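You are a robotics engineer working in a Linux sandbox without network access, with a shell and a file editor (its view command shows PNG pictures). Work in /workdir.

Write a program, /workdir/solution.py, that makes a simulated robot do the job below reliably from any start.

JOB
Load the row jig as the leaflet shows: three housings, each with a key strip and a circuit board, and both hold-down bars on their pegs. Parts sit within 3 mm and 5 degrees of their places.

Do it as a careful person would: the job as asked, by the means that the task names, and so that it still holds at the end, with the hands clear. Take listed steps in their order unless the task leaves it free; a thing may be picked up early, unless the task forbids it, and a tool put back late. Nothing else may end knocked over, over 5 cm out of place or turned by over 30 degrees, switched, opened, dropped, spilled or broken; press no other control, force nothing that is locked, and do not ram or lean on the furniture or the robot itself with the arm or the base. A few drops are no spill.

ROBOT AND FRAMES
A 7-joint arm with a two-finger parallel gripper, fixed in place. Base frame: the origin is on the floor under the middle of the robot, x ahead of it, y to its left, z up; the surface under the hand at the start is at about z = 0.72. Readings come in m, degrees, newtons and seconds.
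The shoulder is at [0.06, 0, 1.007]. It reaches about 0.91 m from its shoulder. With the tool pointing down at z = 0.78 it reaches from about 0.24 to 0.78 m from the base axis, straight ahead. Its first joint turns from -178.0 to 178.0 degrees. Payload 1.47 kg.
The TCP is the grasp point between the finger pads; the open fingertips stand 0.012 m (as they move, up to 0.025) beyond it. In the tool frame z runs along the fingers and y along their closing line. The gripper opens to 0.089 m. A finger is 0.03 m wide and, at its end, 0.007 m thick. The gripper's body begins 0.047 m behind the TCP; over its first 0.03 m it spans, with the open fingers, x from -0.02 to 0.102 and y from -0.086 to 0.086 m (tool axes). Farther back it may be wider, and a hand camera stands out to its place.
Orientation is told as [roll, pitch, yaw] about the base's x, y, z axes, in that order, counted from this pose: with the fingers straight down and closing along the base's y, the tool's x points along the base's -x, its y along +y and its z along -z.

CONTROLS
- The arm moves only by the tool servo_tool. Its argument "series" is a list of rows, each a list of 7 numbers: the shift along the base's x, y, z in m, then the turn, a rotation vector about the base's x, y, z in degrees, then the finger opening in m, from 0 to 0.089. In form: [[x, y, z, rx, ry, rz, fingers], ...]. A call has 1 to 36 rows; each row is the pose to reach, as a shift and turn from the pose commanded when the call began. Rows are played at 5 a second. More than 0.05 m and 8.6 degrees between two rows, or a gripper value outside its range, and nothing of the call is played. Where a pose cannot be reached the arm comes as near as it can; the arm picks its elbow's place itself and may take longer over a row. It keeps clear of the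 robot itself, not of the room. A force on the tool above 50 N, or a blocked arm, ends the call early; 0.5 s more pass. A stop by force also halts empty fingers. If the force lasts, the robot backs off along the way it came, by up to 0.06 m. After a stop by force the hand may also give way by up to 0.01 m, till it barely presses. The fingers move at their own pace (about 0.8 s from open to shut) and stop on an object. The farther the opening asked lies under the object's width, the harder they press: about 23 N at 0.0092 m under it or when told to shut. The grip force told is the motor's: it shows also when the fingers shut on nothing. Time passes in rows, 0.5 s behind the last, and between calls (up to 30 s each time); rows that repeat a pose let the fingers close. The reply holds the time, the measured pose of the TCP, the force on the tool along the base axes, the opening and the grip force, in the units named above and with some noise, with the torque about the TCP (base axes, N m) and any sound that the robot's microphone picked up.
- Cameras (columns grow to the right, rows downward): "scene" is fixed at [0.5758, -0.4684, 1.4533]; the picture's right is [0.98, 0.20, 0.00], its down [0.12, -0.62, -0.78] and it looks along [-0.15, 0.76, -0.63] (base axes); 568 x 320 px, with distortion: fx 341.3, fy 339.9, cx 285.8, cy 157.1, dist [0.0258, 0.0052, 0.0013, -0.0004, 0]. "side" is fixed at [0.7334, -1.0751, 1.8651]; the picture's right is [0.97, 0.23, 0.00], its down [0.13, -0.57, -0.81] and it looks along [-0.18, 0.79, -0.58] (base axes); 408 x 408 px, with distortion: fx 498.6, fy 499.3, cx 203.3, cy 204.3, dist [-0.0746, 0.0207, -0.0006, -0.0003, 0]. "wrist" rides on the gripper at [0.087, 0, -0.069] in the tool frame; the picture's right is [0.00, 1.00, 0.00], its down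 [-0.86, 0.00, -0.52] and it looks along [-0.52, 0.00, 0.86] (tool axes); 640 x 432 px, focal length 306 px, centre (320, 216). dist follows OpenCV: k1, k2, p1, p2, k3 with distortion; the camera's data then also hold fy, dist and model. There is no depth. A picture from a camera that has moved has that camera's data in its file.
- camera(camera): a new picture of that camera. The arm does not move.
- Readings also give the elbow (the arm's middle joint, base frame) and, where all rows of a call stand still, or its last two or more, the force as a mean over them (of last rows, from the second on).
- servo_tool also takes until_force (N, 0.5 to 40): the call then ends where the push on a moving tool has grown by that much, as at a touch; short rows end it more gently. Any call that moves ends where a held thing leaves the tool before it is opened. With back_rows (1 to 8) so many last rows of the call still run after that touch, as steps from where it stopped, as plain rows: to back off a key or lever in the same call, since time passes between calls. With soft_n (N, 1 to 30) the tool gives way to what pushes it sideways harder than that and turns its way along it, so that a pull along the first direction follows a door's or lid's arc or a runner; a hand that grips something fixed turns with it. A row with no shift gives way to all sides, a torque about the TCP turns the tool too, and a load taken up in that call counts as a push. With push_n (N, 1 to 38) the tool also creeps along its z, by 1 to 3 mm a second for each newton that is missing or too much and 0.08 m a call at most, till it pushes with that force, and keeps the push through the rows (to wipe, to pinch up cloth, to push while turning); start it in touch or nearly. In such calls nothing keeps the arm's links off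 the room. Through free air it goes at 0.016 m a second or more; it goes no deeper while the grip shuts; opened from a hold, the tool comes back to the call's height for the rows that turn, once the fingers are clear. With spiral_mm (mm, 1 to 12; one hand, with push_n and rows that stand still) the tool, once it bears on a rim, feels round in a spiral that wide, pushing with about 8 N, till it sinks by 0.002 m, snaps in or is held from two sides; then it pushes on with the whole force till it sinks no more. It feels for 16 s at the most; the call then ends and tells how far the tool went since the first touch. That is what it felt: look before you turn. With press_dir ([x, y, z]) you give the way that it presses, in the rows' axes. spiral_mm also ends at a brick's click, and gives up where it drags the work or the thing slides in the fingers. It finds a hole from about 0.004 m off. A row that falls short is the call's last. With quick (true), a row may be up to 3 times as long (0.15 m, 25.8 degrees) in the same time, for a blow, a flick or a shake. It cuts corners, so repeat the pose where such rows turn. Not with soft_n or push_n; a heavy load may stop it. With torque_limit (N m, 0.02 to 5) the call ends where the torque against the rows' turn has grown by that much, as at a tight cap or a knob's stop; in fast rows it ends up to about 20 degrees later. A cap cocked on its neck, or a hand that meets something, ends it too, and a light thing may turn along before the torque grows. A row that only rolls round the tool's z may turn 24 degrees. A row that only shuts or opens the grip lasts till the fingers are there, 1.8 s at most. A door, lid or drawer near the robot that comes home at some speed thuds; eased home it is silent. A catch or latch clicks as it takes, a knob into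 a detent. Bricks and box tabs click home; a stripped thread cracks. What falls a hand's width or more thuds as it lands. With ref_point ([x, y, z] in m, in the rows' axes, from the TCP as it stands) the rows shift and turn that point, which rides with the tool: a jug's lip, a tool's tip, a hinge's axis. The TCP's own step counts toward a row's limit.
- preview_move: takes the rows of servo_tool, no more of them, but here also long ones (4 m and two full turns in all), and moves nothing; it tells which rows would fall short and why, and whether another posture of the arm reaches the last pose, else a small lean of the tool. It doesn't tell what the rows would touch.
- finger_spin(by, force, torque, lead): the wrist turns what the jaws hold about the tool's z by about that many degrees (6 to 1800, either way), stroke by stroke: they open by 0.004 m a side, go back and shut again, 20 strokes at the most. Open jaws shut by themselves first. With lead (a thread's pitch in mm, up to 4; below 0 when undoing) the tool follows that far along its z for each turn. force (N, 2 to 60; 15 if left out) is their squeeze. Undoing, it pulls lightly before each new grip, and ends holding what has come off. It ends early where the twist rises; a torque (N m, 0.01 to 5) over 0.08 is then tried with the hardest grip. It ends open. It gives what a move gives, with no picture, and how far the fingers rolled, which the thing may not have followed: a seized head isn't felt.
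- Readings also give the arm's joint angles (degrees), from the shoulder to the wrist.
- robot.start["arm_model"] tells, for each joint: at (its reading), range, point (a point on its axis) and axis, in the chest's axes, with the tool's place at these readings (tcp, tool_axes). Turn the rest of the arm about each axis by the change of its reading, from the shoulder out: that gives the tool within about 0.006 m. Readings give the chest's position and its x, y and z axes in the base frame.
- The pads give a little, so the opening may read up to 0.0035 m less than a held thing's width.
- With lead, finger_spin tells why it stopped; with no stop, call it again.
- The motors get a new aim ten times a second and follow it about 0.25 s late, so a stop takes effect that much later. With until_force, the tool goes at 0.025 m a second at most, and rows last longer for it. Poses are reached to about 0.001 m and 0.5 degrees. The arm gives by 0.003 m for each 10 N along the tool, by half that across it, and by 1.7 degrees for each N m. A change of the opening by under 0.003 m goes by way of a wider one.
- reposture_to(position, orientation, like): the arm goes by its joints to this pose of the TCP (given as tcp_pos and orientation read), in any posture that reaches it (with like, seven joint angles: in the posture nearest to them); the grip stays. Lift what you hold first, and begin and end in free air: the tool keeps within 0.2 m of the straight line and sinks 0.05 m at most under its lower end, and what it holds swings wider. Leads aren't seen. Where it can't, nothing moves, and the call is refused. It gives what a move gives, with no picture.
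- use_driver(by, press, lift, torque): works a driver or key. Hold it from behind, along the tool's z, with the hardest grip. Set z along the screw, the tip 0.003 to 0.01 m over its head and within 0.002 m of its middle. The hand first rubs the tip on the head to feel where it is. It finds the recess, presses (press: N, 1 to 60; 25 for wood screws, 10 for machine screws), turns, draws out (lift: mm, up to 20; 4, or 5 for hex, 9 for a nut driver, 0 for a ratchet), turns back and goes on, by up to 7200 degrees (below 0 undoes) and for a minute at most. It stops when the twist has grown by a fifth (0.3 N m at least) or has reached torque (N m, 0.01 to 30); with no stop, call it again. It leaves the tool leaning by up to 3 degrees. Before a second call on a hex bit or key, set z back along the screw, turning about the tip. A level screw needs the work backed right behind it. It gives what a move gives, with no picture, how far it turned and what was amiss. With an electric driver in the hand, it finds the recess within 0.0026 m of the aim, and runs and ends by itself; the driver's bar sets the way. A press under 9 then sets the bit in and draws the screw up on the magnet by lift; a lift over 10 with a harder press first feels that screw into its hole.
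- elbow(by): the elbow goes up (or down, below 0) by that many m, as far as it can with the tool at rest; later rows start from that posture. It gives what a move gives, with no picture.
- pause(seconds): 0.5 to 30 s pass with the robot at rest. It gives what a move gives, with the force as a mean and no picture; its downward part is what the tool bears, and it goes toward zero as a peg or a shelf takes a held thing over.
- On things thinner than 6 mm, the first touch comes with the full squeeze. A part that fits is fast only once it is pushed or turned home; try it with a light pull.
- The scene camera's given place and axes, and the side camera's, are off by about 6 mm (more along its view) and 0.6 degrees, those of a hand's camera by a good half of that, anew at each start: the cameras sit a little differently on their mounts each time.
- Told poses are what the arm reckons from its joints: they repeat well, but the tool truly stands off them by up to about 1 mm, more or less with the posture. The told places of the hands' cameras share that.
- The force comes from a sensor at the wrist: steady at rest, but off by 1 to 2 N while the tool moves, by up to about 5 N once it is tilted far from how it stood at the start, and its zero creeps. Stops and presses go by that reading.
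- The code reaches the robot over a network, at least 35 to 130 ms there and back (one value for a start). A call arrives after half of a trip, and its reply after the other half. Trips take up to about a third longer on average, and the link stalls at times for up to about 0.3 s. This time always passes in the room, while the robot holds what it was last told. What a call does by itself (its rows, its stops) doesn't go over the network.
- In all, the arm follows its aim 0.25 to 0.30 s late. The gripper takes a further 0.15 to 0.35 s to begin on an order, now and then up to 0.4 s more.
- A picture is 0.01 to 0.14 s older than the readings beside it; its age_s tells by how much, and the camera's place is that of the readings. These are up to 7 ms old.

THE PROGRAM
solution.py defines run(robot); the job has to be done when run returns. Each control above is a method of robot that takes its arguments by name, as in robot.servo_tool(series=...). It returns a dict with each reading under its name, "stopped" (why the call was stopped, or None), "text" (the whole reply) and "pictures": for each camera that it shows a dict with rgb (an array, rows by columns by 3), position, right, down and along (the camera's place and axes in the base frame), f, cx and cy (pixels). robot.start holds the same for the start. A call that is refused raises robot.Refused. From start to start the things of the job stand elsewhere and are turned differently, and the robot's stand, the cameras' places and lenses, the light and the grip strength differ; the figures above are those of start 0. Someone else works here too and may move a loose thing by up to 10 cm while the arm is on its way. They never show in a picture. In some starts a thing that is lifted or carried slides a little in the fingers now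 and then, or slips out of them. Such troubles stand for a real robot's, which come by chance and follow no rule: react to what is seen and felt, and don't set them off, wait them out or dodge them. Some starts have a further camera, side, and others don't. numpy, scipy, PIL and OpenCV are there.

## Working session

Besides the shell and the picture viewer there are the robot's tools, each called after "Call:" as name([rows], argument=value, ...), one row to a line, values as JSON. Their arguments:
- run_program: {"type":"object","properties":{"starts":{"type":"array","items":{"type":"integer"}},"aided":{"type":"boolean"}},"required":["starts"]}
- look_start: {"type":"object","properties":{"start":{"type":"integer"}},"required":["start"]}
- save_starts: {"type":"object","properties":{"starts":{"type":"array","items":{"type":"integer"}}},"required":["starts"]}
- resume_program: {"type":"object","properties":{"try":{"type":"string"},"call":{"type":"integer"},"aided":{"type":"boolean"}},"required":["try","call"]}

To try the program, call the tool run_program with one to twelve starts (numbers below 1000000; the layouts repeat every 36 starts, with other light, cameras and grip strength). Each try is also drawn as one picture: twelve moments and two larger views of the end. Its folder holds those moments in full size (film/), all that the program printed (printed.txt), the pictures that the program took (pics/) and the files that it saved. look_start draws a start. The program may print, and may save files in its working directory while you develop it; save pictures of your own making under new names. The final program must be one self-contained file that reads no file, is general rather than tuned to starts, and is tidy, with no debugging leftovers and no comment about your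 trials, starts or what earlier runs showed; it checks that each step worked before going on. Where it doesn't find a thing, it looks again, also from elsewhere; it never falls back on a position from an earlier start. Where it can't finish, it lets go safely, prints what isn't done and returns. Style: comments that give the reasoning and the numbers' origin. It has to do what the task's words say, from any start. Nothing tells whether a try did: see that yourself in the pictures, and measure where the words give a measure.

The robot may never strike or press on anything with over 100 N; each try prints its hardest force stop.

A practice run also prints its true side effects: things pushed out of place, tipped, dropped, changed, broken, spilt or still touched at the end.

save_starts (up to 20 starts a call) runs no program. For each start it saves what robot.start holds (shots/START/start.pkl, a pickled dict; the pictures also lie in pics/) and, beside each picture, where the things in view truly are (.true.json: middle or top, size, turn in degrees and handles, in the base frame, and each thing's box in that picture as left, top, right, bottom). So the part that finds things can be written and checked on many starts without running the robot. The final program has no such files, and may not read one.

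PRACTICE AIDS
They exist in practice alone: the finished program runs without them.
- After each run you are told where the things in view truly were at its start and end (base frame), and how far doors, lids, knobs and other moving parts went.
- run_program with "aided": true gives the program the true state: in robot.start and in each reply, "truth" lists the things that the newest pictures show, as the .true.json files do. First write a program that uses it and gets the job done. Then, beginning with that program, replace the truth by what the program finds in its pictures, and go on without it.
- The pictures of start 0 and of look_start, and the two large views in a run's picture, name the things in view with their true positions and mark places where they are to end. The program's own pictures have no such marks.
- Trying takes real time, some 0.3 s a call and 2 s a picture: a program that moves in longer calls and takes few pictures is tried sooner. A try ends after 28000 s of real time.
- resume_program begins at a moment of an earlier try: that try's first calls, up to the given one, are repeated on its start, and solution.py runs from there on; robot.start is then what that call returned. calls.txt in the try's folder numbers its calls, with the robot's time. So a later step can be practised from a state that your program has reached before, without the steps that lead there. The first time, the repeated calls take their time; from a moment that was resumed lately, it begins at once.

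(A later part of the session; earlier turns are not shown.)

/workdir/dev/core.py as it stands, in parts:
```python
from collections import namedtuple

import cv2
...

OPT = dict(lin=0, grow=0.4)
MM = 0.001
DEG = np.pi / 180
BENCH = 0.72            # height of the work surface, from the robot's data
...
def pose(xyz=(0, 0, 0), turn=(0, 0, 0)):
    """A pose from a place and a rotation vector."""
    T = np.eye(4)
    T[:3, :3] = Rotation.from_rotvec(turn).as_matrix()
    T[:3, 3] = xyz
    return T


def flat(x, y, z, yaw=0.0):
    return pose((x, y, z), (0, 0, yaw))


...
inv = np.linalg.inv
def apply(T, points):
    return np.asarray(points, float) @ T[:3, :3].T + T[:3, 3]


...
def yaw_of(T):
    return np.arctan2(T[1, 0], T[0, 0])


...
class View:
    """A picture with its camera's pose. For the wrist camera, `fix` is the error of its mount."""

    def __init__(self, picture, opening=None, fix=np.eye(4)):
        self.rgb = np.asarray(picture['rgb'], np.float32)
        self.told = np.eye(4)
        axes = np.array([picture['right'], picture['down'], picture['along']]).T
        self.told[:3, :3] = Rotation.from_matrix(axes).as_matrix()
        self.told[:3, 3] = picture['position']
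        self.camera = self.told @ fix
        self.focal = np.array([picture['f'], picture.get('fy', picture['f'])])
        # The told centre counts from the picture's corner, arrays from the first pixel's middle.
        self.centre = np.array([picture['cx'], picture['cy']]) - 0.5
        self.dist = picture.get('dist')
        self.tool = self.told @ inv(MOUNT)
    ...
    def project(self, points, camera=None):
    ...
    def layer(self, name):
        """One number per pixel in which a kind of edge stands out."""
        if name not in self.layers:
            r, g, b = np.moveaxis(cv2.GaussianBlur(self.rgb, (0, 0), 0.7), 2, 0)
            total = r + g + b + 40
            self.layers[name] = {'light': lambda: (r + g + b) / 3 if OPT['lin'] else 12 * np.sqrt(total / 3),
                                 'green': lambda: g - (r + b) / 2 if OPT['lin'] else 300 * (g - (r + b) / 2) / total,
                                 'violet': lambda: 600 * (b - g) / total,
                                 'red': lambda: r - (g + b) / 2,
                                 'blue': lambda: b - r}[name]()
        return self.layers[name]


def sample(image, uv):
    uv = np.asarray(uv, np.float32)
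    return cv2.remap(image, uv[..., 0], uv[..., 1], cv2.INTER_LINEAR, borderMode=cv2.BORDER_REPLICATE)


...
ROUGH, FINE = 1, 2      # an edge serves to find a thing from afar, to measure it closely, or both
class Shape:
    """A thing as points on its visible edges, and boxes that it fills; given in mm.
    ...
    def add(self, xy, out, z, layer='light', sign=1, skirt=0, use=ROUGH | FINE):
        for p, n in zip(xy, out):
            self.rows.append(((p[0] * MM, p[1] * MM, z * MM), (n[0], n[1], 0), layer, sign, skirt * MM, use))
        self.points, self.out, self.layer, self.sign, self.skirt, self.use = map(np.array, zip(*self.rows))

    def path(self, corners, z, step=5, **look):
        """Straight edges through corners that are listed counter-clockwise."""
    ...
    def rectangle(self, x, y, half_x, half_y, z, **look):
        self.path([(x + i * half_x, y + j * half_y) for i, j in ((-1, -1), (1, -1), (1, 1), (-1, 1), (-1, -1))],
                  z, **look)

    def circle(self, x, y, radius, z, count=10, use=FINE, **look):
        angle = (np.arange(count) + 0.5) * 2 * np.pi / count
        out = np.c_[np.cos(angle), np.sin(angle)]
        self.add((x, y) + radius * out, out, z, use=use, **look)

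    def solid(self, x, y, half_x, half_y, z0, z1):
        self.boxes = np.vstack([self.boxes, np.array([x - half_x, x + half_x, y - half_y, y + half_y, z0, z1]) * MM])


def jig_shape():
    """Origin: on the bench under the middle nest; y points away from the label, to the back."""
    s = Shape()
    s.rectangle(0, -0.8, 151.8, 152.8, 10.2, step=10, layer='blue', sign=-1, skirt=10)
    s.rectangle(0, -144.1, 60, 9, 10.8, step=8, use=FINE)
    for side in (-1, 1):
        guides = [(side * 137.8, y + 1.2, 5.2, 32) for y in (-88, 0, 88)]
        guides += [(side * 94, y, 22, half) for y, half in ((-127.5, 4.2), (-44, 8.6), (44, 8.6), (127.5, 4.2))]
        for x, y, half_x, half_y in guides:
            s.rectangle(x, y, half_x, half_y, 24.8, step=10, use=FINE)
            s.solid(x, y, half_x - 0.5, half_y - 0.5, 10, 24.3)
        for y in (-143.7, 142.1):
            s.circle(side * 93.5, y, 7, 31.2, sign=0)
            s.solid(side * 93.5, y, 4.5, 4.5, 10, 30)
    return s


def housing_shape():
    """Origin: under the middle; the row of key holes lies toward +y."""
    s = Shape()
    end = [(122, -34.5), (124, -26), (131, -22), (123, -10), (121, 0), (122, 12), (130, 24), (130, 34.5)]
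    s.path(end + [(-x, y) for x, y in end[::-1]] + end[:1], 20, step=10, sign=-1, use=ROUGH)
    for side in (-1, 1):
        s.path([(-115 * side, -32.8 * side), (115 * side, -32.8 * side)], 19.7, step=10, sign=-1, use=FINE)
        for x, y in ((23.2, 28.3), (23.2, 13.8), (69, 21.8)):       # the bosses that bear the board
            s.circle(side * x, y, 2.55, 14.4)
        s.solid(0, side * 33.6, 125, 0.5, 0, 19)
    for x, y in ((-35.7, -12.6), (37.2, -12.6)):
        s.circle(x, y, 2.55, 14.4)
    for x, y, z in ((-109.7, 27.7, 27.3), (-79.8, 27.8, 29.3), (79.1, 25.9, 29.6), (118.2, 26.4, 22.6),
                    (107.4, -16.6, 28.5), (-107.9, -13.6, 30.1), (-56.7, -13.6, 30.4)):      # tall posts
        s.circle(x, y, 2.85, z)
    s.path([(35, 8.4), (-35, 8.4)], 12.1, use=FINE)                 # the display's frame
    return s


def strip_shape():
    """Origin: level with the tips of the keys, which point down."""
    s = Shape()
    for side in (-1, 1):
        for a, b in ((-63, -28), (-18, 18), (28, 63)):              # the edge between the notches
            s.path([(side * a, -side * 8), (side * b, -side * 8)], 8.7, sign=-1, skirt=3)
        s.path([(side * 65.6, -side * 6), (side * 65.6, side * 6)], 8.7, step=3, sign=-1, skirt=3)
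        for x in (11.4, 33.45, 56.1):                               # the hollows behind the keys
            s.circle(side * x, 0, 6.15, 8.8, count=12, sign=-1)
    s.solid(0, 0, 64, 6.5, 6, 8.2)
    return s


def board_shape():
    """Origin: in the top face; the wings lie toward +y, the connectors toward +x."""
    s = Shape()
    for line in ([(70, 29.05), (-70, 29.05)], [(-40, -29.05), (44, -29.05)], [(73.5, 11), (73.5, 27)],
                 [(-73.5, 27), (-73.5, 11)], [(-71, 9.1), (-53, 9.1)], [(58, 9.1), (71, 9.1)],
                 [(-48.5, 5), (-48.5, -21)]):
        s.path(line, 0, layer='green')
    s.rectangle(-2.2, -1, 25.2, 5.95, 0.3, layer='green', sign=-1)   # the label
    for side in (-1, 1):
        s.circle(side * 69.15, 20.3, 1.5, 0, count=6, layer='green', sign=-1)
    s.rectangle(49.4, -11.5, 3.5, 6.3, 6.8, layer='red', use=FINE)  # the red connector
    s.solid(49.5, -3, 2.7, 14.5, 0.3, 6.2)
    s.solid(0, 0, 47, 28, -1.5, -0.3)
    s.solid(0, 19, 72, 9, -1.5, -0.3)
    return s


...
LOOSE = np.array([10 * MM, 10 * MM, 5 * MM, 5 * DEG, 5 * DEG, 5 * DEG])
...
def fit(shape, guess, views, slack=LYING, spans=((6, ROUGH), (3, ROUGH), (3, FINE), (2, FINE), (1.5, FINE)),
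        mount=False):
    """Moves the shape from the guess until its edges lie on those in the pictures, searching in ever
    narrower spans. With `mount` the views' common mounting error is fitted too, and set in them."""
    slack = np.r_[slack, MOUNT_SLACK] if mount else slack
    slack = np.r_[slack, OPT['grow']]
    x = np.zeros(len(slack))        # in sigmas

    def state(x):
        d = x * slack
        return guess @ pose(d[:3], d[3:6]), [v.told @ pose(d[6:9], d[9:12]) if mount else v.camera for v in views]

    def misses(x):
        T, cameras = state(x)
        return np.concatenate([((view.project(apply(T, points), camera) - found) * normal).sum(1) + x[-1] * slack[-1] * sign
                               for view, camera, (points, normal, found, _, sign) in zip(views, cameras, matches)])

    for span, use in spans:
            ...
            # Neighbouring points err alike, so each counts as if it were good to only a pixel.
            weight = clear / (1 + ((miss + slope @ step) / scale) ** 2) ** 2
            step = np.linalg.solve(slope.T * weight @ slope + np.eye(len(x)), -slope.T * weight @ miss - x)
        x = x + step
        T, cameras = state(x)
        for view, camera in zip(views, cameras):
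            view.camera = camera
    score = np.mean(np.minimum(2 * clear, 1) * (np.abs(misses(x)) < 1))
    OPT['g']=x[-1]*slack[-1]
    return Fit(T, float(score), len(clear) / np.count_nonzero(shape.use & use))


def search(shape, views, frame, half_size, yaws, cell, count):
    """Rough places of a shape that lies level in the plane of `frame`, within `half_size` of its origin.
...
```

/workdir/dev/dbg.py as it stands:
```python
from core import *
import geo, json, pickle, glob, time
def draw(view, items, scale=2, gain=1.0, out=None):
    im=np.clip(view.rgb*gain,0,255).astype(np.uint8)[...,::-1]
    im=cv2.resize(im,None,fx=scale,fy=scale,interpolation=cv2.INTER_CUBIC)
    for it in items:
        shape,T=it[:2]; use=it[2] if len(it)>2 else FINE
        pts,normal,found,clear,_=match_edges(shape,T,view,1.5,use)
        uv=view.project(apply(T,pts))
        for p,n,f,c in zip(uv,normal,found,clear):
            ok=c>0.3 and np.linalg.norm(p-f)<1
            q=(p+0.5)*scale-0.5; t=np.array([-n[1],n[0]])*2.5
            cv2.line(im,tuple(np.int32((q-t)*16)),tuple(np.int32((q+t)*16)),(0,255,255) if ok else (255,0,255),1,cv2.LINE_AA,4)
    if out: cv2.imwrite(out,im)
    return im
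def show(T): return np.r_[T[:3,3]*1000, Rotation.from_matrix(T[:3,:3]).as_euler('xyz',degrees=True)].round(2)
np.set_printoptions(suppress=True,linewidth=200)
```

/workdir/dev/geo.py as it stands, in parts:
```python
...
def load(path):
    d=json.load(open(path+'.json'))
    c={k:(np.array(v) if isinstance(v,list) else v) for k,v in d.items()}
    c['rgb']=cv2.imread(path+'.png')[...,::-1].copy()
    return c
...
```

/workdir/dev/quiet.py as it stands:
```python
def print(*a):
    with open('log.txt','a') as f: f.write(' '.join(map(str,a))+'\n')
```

View /workdir/view/a.png

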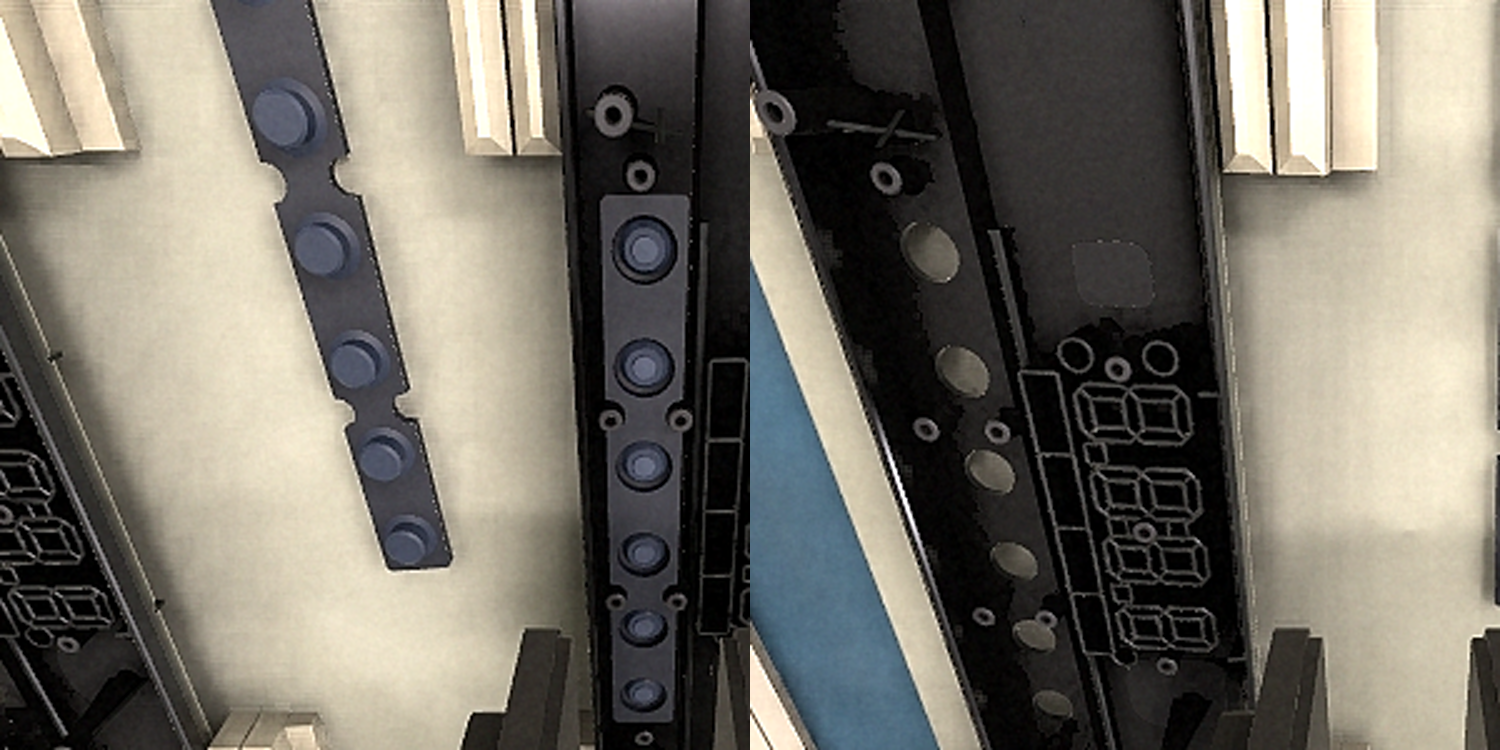

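```bash
cd /workdir/dev; cp core.py core_v2.py; python3 - <<'E'
s=open('core.py').read()
s=s.replace("OPT = dict(lin=0, grow=0.4)\n","")
s=s.replace("from collections import namedtuple\n","import copy\nfrom collections import namedtuple\nfrom itertools import product\n")
a=s.index("            self.layers[name] = {'light'"); b=s.index("        return self.layers[name]")
s=s[:a]+'''            self.layers[name] = {
                'light': lambda: 12 * np.sqrt(total / 3),       # the root lifts the black housings
                'green': lambda: 300 * (g - (r + b) / 2) / total,
                'red': lambda: r - (g + b) / 2,
                'blue': lambda: b - r,
                # The strips are bluish without the bench's green; the tint is faint, so it is smoothed.
                'violet': lambda: cv2.GaussianBlur(2 * np.clip(b - g - 1.5 * np.maximum(g - r, 0), -5, 30), (0, 0), 1),
            }[name]()
'''+s[b:]
s=s.replace("    slack = np.r_[slack, OPT['grow']]\n","    slack = np.r_[slack, 0.4]       # blur lets bright things look larger, by a fraction of a pixel\n")
s=s.replace("    OPT['g']=x[-1]*slack[-1]\n","")
s=s.replace('''        return np.concatenate([((view.project(apply(T, points), camera) - found) * normal).sum(1) + x[-1] * slack[-1] * sign
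                               for view, camera, (points, normal, found, _, sign) in zip(views, cameras, matches)])''',
'''        return np.concatenate([
            ((view.project(apply(T, points), camera) - found) * normal).sum(1) + x[-1] * slack[-1] * sign
            for view, camera, (points, normal, found, _, sign) in zip(views, cameras, matches)])''')
# shapes
s=s.replace('''    s.rectangle(0, -144.1, 60, 9, 10.8, step=8, use=FINE)
''','''    s.rectangle(0, -144.1, 60, 9, 10.8, step=8, use=FINE)         # the label
    s.solid(0, -0.8, 151, 152, 0, 9.7)
''')
s=s.replace('''            s.solid(x, y, half_x - 0.5, half_y - 0.5, 10, 24.3)
''','''            s.solid(x, y, half_x - 0.5, half_y - 0.5, 10, 24.3)
            s.solid(x, y, half_x - 3, half_y - 3, 24, 29)           # its tapered top
''')
s=s.replace('''            s.solid(side * 93.5, y, 4.5, 4.5, 10, 30)
''','''            s.solid(side * 93.5, y, 4.5, 4.5, 10, 30)
            s.solid(side * 93.5, y, 2, 2, 30, 55)                   # the peg
''')
s=s.replace('''        s.solid(0, side * 33.6, 125, 0.5, 0, 19)
''','''        s.solid(0, side * 33.6, 125, 0.5, 0, 19)
        s.solid(side * 124, 0, 0.5, 33, 0, 17)
''')
s=s.replace('''        s.circle(x, y, 2.85, z)
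''','''        s.circle(x, y, 2.85, z)
        s.solid(x, y, 1.9, 1.9, 9, z - 0.5)
''')
s=s.replace('''    s.path([(35, 8.4), (-35, 8.4)], 12.1, use=FINE)                 # the display's frame
''','''    s.path([(35, 8.4), (-35, 8.4)], 12.1, use=FINE)                 # the display's frame
    s.solid(0, 0, 120, 32, 0, 3)
''')
a=s.index("def strip_shape"); b=s.index("def board_shape")
s=s[:a]+'''def strip_shape():
    """Origin: level with the tips of the keys, which point down."""
    s = Shape()
    s.rectangle(0, 0, 65.6, 8, 8.7, layer='violet', use=ROUGH)
    for side in (-1, 1):
        for a, b in ((-63, -28), (-18, 18), (28, 63)):              # the edge between the notches
            s.path([(side * a, -side * 8), (side * b, -side * 8)], 8.7, sign=0, skirt=2, use=FINE)
        s.path([(side * 65.6, -side * 6), (side * 65.6, side * 6)], 8.7, step=3, sign=0, skirt=2, use=FINE)
        for x in (11.4, 33.45, 56.1):                               # the hollows behind the keys
            s.circle(side * x, 0, 6.15, 8.8, count=12, sign=-1)
    s.solid(0, 0, 64, 6.5, 6.5, 8.2)
    s.solid(0, 0, 60, 3, 0, 6.5)
    return s


'''+s[b:]
s=s.replace('''    s.solid(0, 0, 47, 28, -1.5, -0.3)
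''','''    s.solid(0, 0, 47, 28, -1.5, -0.3)
    s.solid(0, 0, 20, 10, -4, -1.5)
''')
open('core.py','w').write(s)
E
cat > t7.py <<'E'
from dbg import *
import core,sys
data=pickle.load(open('data.pkl','rb'))
S=strip_shape()
FO=((4,FINE),(3,FINE),(2,FINE),(1.5,FINE))
R=[]
for d in data:
    if d['kind']!='s' or d['score']<0.55: continue
    vs=[View(geo.load(d['survey']),0.089,d['fix'])]+[View(geo.load(f),o,d['fix']) for f,o,_ in d['files']]
    c=search(S,vs[:1],d['J']@flat(0.26,0,0.011),(0.2,0.2),np.arange(0,180,2)*DEG,0.002,6)
    c=[(round(float(s),2),round(fit(S,T,vs[:1]).score,2)) for s,T in c]
    f=fit(S,d['T'],vs[1:2],LOOSE,FO)
    v=vs[7]
    c2=search(S,[v],flat(*v.tool[:2,3],BENCH+0.014,yaw_of(d['J'])),(0.1,0.12),np.arange(0,180,2)*DEG,0.002,4)
    c2=[(round(float(s),2),round(g.score,2),int(show(inv(d['J'])@g.pose)[1])) for s,T in c2 for g in [fit(S,T,[v],LOOSE,((8,ROUGH),(4,ROUGH),(5,FINE),(3,FINE),(2,FINE),(1.5,FINE)))]]
    print(d['run'][-10:],c,round(f.score,2),show(inv(d['T'])@f.pose),c2)
E
python3 t7.py
```

```text
010_start3 [(0.53, 0.87), (0.53, 0.85), (0.53, 0.92), (0.3, 0.24), (0.25, 0.22), (0.25, 0.42)] 0.9 [-0.4  -0.23  0.83 -1.46  0.51  0.  ] [(0.35, 0.34, 112), (0.26, 0.39, 115), (0.18, 0.35, 21), (0.17, 0.25, 114)]
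010_start3 [(0.53, 0.87), (0.53, 0.85), (0.53, 0.92), (0.3, 0.24), (0.25, 0.22), (0.25, 0.42)] 0.95 [ 0.47  0.19  0.92  1.27 -0.58  0.01] [(0.35, 0.97, 21), (0.35, 0.83, 111), (0.25, 0.24, 24), (0.21, 0.36, 27)]
010_start3 [(0.53, 0.87), (0.53, 0.85), (0.53, 0.92), (0.3, 0.24), (0.25, 0.22), (0.25, 0.42)] 0.95 [ 0.4   0.24  0.73  1.71 -0.7   0.04] [(0.37, 0.95, 21), (0.35, 0.97, -66), (0.25, 0.29, -63), (0.22, 0.37, -61)]
010_start4 [(0.26, 0.11), (0.25, 0.11), (0.24, 0.79), (0.24, 0.76), (0.23, 0.19), (0.22, 0.07)] 0.88 [ 0.4   0.15  0.76  0.58 -0.36 -0.04] [(0.16, 0.27, 61), (0.15, 0.3, 115), (0.12, 0.32, 61), (0.12, 0.27, 115)]
010_start4 [(0.26, 0.11), (0.25, 0.11), (0.24, 0.79), (0.24, 0.76), (0.23, 0.19), (0.22, 0.07)] 0.85 [ 0.34  0.3   0.62  1.8  -0.33 -0.02] [(0.24, 0.36, 118), (0.19, 0.33, 117), (0.17, 0.24, -26), (0.14, 0.29, 27)]
010_start5 [(0.37, 0.91), (0.37, 0.89), (0.35, 0.87), (0.23, 0.11), (0.21, 0.09), (0.2, 0.18)] 0.94 [-0.44 -0.28  1.03 -1.44  0.57 -0.05] [(0.22, 0.29, 110), (0.13, 0.45, 21), (0.13, 0.27, 55), (0.12, 0.23, 102)]
010_start5 [(0.37, 0.91), (0.37, 0.89), (0.35, 0.87), (0.23, 0.11), (0.21, 0.09), (0.2, 0.18)] 0.98 [-0.49 -0.23  1.17 -1.14  0.64 -0.04] [(0.22, 0.39, 109), (0.18, 0.3, -27), (0.18, 0.26, 117), (0.17, 0.33, 117)]
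010_start5 [(0.37, 0.91), (0.37, 0.89), (0.35, 0.87), (0.23, 0.11), (0.21, 0.09), (0.2, 0.18)] 0.97 [-0.55 -0.31  1.46 -1.65  0.9  -0.01] [(0.25, 0.37, 30), (0.2, 0.38, -60), (0.2, 0.4, -60), (0.17, 0.31, 31)]
010_start6 [(0.51, 0.86), (0.49, 0.93), (0.48, 0.91), (0.24, 0.43), (0.23, 0.22), (0.23, 0.23)] 0.94 [ 0.28  0.17  0.69  1.11 -0.64  0.  ] [(0.18, 0.41, 116), (0.17, 0.39, 59), (0.13, 0.38, 115), (0.11, 0.24, 60)]
010_start6 [(0.51, 0.86), (0.49, 0.93), (0.48, 0.91), (0.24, 0.43), (0.23, 0.22), (0.23, 0.23)] 0.93 [ 0.31  0.16  0.8   0.87 -0.67 -0.01] [(0.35, 0.54, -4), (0.24, 0.34, 117), (0.21, 0.41, -8), (0.16, 0.43, 120)]
010_start6 [(0.51, 0.86), (0.49, 0.93), (0.48, 0.91), (0.24, 0.43), (0.23, 0.22), (0.23, 0.23)] 0.94 [ 0.17  0.16  0.35  1.42 -0.82  0.02] [(0.39, 0.42, -8), (0.35, 0.97, -65), (0.26, 0.34, -60), (0.23, 0.27, -12)]
010_start7 [(0.42, 0.88), (0.42, 0.9), (0.4, 0.89), (0.22, 0.25), (0.22, 0.15), (0.21, 0.33)] 0.9 [ 0.33  0.23  0.76  1.65 -0.44  0.04] [(0.26, 0.39, 112), (0.22, 0.35, 115), (0.16, 0.37, 59), (0.16, 0.4, 115)]
010_start7 [(0.42, 0.88), (0.42, 0.9), (0.4, 0.89), (0.22, 0.25), (0.22, 0.15), (0.21, 0.33)] 0.97 [ 0.36  0.26  0.72  1.69 -0.42  0.01] [(0.25, 0.39, 21), (0.22, 0.25, 23), (0.21, 0.93, 110), (0.17, 0.24, -28)]
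010_start7 [(0.42, 0.88), (0.42, 0.9), (0.4, 0.89), (0.22, 0.25), (0.22, 0.15), (0.21, 0.33)] 0.93 [ 0.5   0.32  1.06  1.92 -0.76  0.02] [(0.27, 0.43, -64), (0.23, 0.94, 20), (0.22, 0.32, -61), (0.18, 0.22, -62)]
010_start8 [(0.44, 0.91), (0.41, 0.9), (0.4, 0.89), (0.21, 0.18), (0.2, 0.42), (0.2, 0.41)] 0.93 [ 0.18  0.21  0.44  1.37 -0.4   0.02] [(0.26, 0.98, 108), (0.21, 0.33, 115), (0.17, 0.22, 60), (0.17, 0.37, 115)]
010_start8 [(0.44, 0.91), (0.41, 0.9), (0.4, 0.89), (0.21, 0.18), (0.2, 0.42), (0.2, 0.41)] 0.97 [ 0.28  0.24  0.67  1.64 -0.46  0.02] [(0.27, 0.97, 20), (0.27, 0.91, 108), (0.21, 0.34, 27), (0.18, 0.26, 26)]
010_start8 [(0.44, 0.91), (0.41, 0.9), (0.4, 0.89), (0.21, 0.18), (0.2, 0.42), (0.2, 0.41)] 0.97 [ 0.29  0.22  0.47  1.64 -0.65  0.03] [(0.27, 0.91, 20), (0.27, 0.96, -66), (0.21, 0.36, -60), (0.17, 0.32, -116)]
011_start3 [(0.53, 0.87), (0.53, 0.86), (0.53, 0.87), (0.3, 0.48), (0.25, 0.2), (0.25, 0.42)] 0.92 [ 0.29  0.16  0.49  1.37 -0.39  0.04] [(0.37, 0.95, 109), (0.26, 0.35, 115), (0.23, 0.39, 115), (0.19, 0.32, 30)]
011_start3 [(0.53, 0.87), (0.53, 0.86), (0.53, 0.87), (0.3, 0.48), (0.25, 0.2), (0.25, 0.42)] 0.96 [ 0.27  0.19  0.53  1.59 -0.42  0.04] [(0.34, 0.85, 109), (0.29, 0.95, 18), (0.19, 0.42, -11), (0.17, 0.2, 17)]
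011_start3 [(0.53, 0.87), (0.53, 0.86), (0.53, 0.87), (0.3, 0.48), (0.25, 0.2), (0.25, 0.42)] 0.92 [ 0.32  0.22  0.45  1.87 -0.66  0.09] [(0.36, 0.97, -66), (0.32, 0.33, 21), (0.25, 0.26, -63), (0.22, 0.36, -62)]
011_start6 [(0.51, 0.85), (0.49, 0.92), (0.48, 0.93), (0.24, 0.42), (0.23, 0.43), (0.23, 0.25)] 0.94 [ 0.38  0.17  0.61  1.46 -0.57  0.04] [(0.34, 0.98, 109), (0.25, 0.43, 115), (0.19, 0.38, 113), (0.16, 0.35, 58)]
011_start6 [(0.51, 0.85), (0.49, 0.92), (0.48, 0.93), (0.24, 0.42), (0.23, 0.43), (0.23, 0.25)] 0.93 [ 0.34  0.19  0.73  1.41 -0.64  0.02] [(0.36, 0.95, 108), (0.3, 0.78, 20), (0.2, 0.36, 25), (0.2, 0.27, 23)]
011_start6 [(0.51, 0.85), (0.49, 0.92), (0.48, 0.93), (0.24, 0.42), (0.23, 0.43), (0.23, 0.25)] 0.93 [ 0.26  0.14  0.42  1.25 -0.71  0.02] [(0.37, 0.97, -65), (0.34, 0.79, 18), (0.26, 0.29, -63), (0.21, 0.35, -62)]
011_start7 [(0.42, 0.89), (0.42, 0.92), (0.41, 0.92), (0.22, 0.23), (0.22, 0.16), (0.21, 0.23)] 0.91 [ 0.3   0.27  0.79  1.41 -0.4  -0.04] [(0.26, 0.63, 110), (0.23, 0.38, 115), (0.17, 0.24, 114), (0.16, 0.27, 60)]
011_start7 [(0.42, 0.89), (0.42, 0.92), (0.41, 0.92), (0.22, 0.23), (0.22, 0.16), (0.21, 0.23)] 0.97 [ 0.25  0.31  0.63  1.91 -0.46  0.01] [(0.26, 0.97, 21), (0.22, 0.42, 26), (0.22, 0.95, 110), (0.17, 0.31, -28)]
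011_start7 [(0.42, 0.89), (0.42, 0.92), (0.41, 0.92), (0.22, 0.23), (0.22, 0.16), (0.21, 0.23)] 0.92 [ 0.33  0.25  0.73  1.65 -0.64  0.04] [(0.25, 0.67, -65), (0.22, 0.94, 21), (0.21, 0.28, -61), (0.18, 0.34, 29)]
```

```bash
cd /workdir/dev; cat > t8.py <<'E'
from dbg import *
data=pickle.load(open('data.pkl','rb'))
done=set()
for d in data:
    if d['kind']!='s' or d['score']<0.55 or d['run'] in done: continue
    done.add(d['run'])
    v=View(geo.load(d['survey']),0.089,d['fix'])
    def col(T,P,v=v): return np.median(sample(cv2.GaussianBlur(v.rgb,(0,0),1),v.project(apply(T,np.array(P)*MM))[None])[0],0)
    pl=col(d['J'],[(x,y,10) for x in (40,50,60) for y in (-90,-10,0,80,90)])
    st=col(d['T'],[(x,y,8.7) for x in (0,45,-45) for y in (-4,0,4)])
    ho=col(d['T'],[(x,0,6) for x in (11.4,33.4,56,-11.4,-33.4,-56)])
    be=col(d['J'],[(x,y,0) for x in (163,) for y in (-90,-10,0,80,90)])
    w=pl.mean()/pl
    print(d['run'][-10:],pl.round(),st.round(),ho.round(),be.round(),'|',(st*w/pl.mean()*200).round(),(ho*w/pl.mean()*200).round(),(be*w/pl.mean()*200).round())
E
python3 t8.py
```

```text
010_start3 [186. 189. 176.] [78. 80. 89.] [ 97. 104. 124.] [ 70.  98. 121.] | [ 84.  85. 101.] [104. 110. 141.] [ 75. 104. 138.]
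010_start4 [137. 148. 139.] [54. 59. 66.] [64. 75. 90.] [46. 72. 90.] | [79. 80. 95.] [ 94. 101. 129.] [ 67.  97. 129.]
010_start5 [140. 150. 143.] [50. 56. 64.] [63. 73. 89.] [ 50.  79. 100.] | [72. 75. 89.] [ 89.  97. 125.] [ 72. 106. 139.]
010_start6 [163. 157. 138.] [67. 64. 67.] [83. 84. 96.] [ 65.  87. 103.] | [82. 82. 97.] [102. 107. 139.] [ 80. 112. 149.]
010_start7 [140. 145. 137.] [49. 53. 59.] [62. 70. 85.] [51. 77. 97.] | [70. 73. 86.] [ 89.  96. 124.] [ 73. 107. 141.]
010_start8 [143. 137. 117.] [54. 52. 53.] [69. 70. 79.] [54. 74. 84.] | [76. 76. 91.] [ 96. 103. 135.] [ 76. 108. 144.]
011_start3 [187. 189. 176.] [78. 79. 89.] [ 95. 102. 122.] [ 70.  99. 122.] | [ 83.  84. 101.] [101. 108. 139.] [ 75. 105. 139.]
011_start6 [163. 156. 137.] [67. 65. 68.] [83. 84. 96.] [ 66.  88. 104.] | [83. 83. 99.] [102. 108. 139.] [ 82. 113. 151.]
011_start7 [141. 147. 138.] [50. 54. 60.] [64. 72. 86.] [52. 77. 97.] | [71. 73. 86.] [ 90.  98. 125.] [ 74. 105. 140.]
```

```bash
cd /workdir/dev; python3 - <<'E'
s=open('core.py').read()
s=s.replace('''    """A picture with its camera's pose. For the wrist camera, `fix` is the error of its mount."""

    def __init__(self, picture, opening=None, fix=np.eye(4)):
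        self.rgb = np.asarray(picture['rgb'], np.float32)
''','''    """A picture with its camera's pose. For the wrist camera, `fix` is the error of its mount
    and `gain` undoes its colour cast."""

    def __init__(self, picture, opening=None, fix=np.eye(4), gain=(1, 1, 1)):
        self.rgb = np.float32(np.asarray(picture['rgb']) * gain)
''')
s=s.replace("2 * np.clip(b - g - 1.5 * np.maximum(g - r, 0), -5, 30), (0, 0), 1)","3 * np.clip(b - g - 1.5 * np.abs(g - r), -5, 20), (0, 0), 1)")
s=s.replace("s.circle(side * x, 0, 6.15, 8.8, count=12, sign=-1)","s.circle(side * x, 0, 6.15, 8.8, count=12, sign=-1)")
open('core.py','w').write(s)
E
cat > t7.py <<'E'
from dbg import *
import core,sys
data=pickle.load(open('data.pkl','rb'))
S=strip_shape()
for d in data:
    if d['kind']!='s' or d['score']<0.55 or d['run'][-10:-7]=='011': continue
    v=View(geo.load(d['survey']),0.089,d['fix'])
    pl=np.median(sample(v.rgb,v.project(apply(d['J'],np.array([(x,y,10) for x in (40,50,60) for y in (-90,-10,0,80,90)])*MM))[None])[0],0)
    g=170/pl
    vs=[View(geo.load(d['survey']),0.089,d['fix'],g)]+[View(geo.load(f),o,d['fix'],g) for f,o,_ in d['files']]
    c=search(S,vs[:1],d['J']@flat(0.26,0,0.011),(0.2,0.2),np.arange(0,180,2)*DEG,0.002,5)
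    c=[(round(float(s),2),round(fit(S,T,vs[:1]).score,2)) for s,T in c]
    v=vs[7]
    c2=search(S,[v],flat(*v.tool[:2,3],BENCH+0.014,yaw_of(d['J'])),(0.1,0.12),np.arange(0,180,2)*DEG,0.002,4)
    c2=[(round(float(s),2),round(g.score,2),show(inv(d['J'])@T)[:2].astype(int).tolist()) for s,T in c2 for g in [fit(S,T,[v],LOOSE,((8,ROUGH),(4,ROUGH),(5,FINE),(3,FINE),(2,FINE),(1.5,FINE)))]]
    print(d['run'][-10:],c,c2)
E
python3 t7.py
```

```text
010_start3 [(0.65, 0.92), (0.6, 0.85), (0.59, 0.87), (0.43, 0.26), (0.37, 0.33)] [(0.54, 0.89, [-2, 109]), (0.33, 0.31, [71, 113]), (0.28, 0.27, [-16, 23]), (0.24, 0.24, [-76, 113])]
010_start3 [(0.65, 0.92), (0.6, 0.85), (0.59, 0.87), (0.43, 0.26), (0.37, 0.33)] [(0.58, 0.84, [0, 109]), (0.55, 0.97, [1, 21]), (0.34, 0.28, [-72, 25]), (0.31, 0.75, [67, 23])]
010_start3 [(0.65, 0.92), (0.6, 0.85), (0.59, 0.87), (0.43, 0.26), (0.37, 0.33)] [(0.59, 0.95, [2, 19]), (0.55, 0.97, [0, -66]), (0.34, 0.33, [-67, -64]), (0.33, 0.78, [66, -66])]
010_start4 [(0.57, 0.35), (0.48, 0.41), (0.46, 0.79), (0.41, 0.27), (0.38, 0.2)] [(0.41, 0.46, [0, 85]), (0.29, 0.26, [65, 87]), (0.23, 0.18, [65, 77]), (0.21, 0.33, [-84, 115])]
010_start4 [(0.57, 0.35), (0.48, 0.41), (0.46, 0.79), (0.41, 0.27), (0.38, 0.2)] [(0.52, 0.44, [-1, 87]), (0.34, 0.18, [64, 85]), (0.3, 0.39, [28, -72]), (0.28, 0.33, [-1, 133])]
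010_start5 [(0.6, 0.91), (0.55, 0.87), (0.54, 0.89), (0.38, 0.28), (0.32, 0.32)] [(0.48, 0.44, [4, 106]), (0.3, 0.27, [70, 106]), (0.25, 0.31, [32, -7]), (0.23, 0.38, [-15, 22])]
010_start5 [(0.6, 0.91), (0.55, 0.87), (0.54, 0.89), (0.38, 0.28), (0.32, 0.32)] [(0.46, 0.94, [-4, 110]), (0.28, 0.19, [49, 126]), (0.27, 0.49, [97, 54]), (0.23, 0.27, [73, -93])]
010_start5 [(0.6, 0.91), (0.55, 0.87), (0.54, 0.89), (0.38, 0.28), (0.32, 0.32)] [(0.44, 0.92, [-1, -66]), (0.25, 0.34, [100, 53]), (0.23, 0.32, [70, -62]), (0.23, 0.67, [-69, -66])]
010_start6 [(0.67, 0.86), (0.62, 0.91), (0.62, 0.93), (0.38, 0.32), (0.36, 0.25)] [(0.22, 0.41, [-75, 116]), (0.18, 0.27, [58, 142]), (0.16, 0.18, [46, 182]), (0.15, 0.22, [36, 192])]
010_start6 [(0.67, 0.86), (0.62, 0.91), (0.62, 0.93), (0.38, 0.32), (0.36, 0.25)] [(0.46, 0.43, [32, -4]), (0.27, 0.39, [98, 0]), (0.24, 0.36, [-23, 133]), (0.2, 0.17, [-17, -18])]
010_start6 [(0.67, 0.86), (0.62, 0.91), (0.62, 0.93), (0.38, 0.32), (0.36, 0.25)] [(0.57, 0.97, [0, -66]), (0.49, 0.41, [50, -8]), (0.36, 0.24, [-73, -62]), (0.32, 0.75, [66, -66])]
010_start7 [(0.61, 0.89), (0.53, 0.89), (0.51, 0.9), (0.4, 0.29), (0.32, 0.31)] [(0.53, 0.94, [0, 110]), (0.33, 0.28, [-71, 114]), (0.3, 0.71, [66, 110]), (0.17, 0.18, [96, 120])]
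010_start7 [(0.61, 0.89), (0.53, 0.89), (0.51, 0.9), (0.4, 0.29), (0.32, 0.31)] [(0.56, 0.94, [0, 110]), (0.52, 0.98, [-1, 22]), (0.35, 0.35, [-69, 24]), (0.31, 0.81, [64, 22])]
010_start7 [(0.61, 0.89), (0.53, 0.89), (0.51, 0.9), (0.4, 0.29), (0.32, 0.31)] [(0.58, 0.95, [0, 19]), (0.55, 0.96, [0, -64]), (0.35, 0.38, [-68, -62]), (0.33, 0.72, [65, -64])]
010_start8 [(0.63, 0.91), (0.58, 0.88), (0.55, 0.9), (0.4, 0.29), (0.34, 0.26)] [(0.57, 0.98, [0, 109]), (0.34, 0.29, [-73, 113]), (0.33, 0.71, [66, 111]), (0.21, 0.42, [66, 101])]
010_start8 [(0.63, 0.91), (0.58, 0.88), (0.55, 0.9), (0.4, 0.29), (0.34, 0.26)] [(0.59, 0.92, [0, 108]), (0.57, 0.97, [1, 20]), (0.34, 0.72, [67, 20]), (0.34, 0.25, [-70, 24])]
010_start8 [(0.63, 0.91), (0.58, 0.88), (0.55, 0.9), (0.4, 0.29), (0.34, 0.26)] [(0.6, 0.91, [2, 18]), (0.58, 0.96, [0, -67]), (0.34, 0.2, [-69, -63]), (0.33, 0.74, [66, -65])]
```

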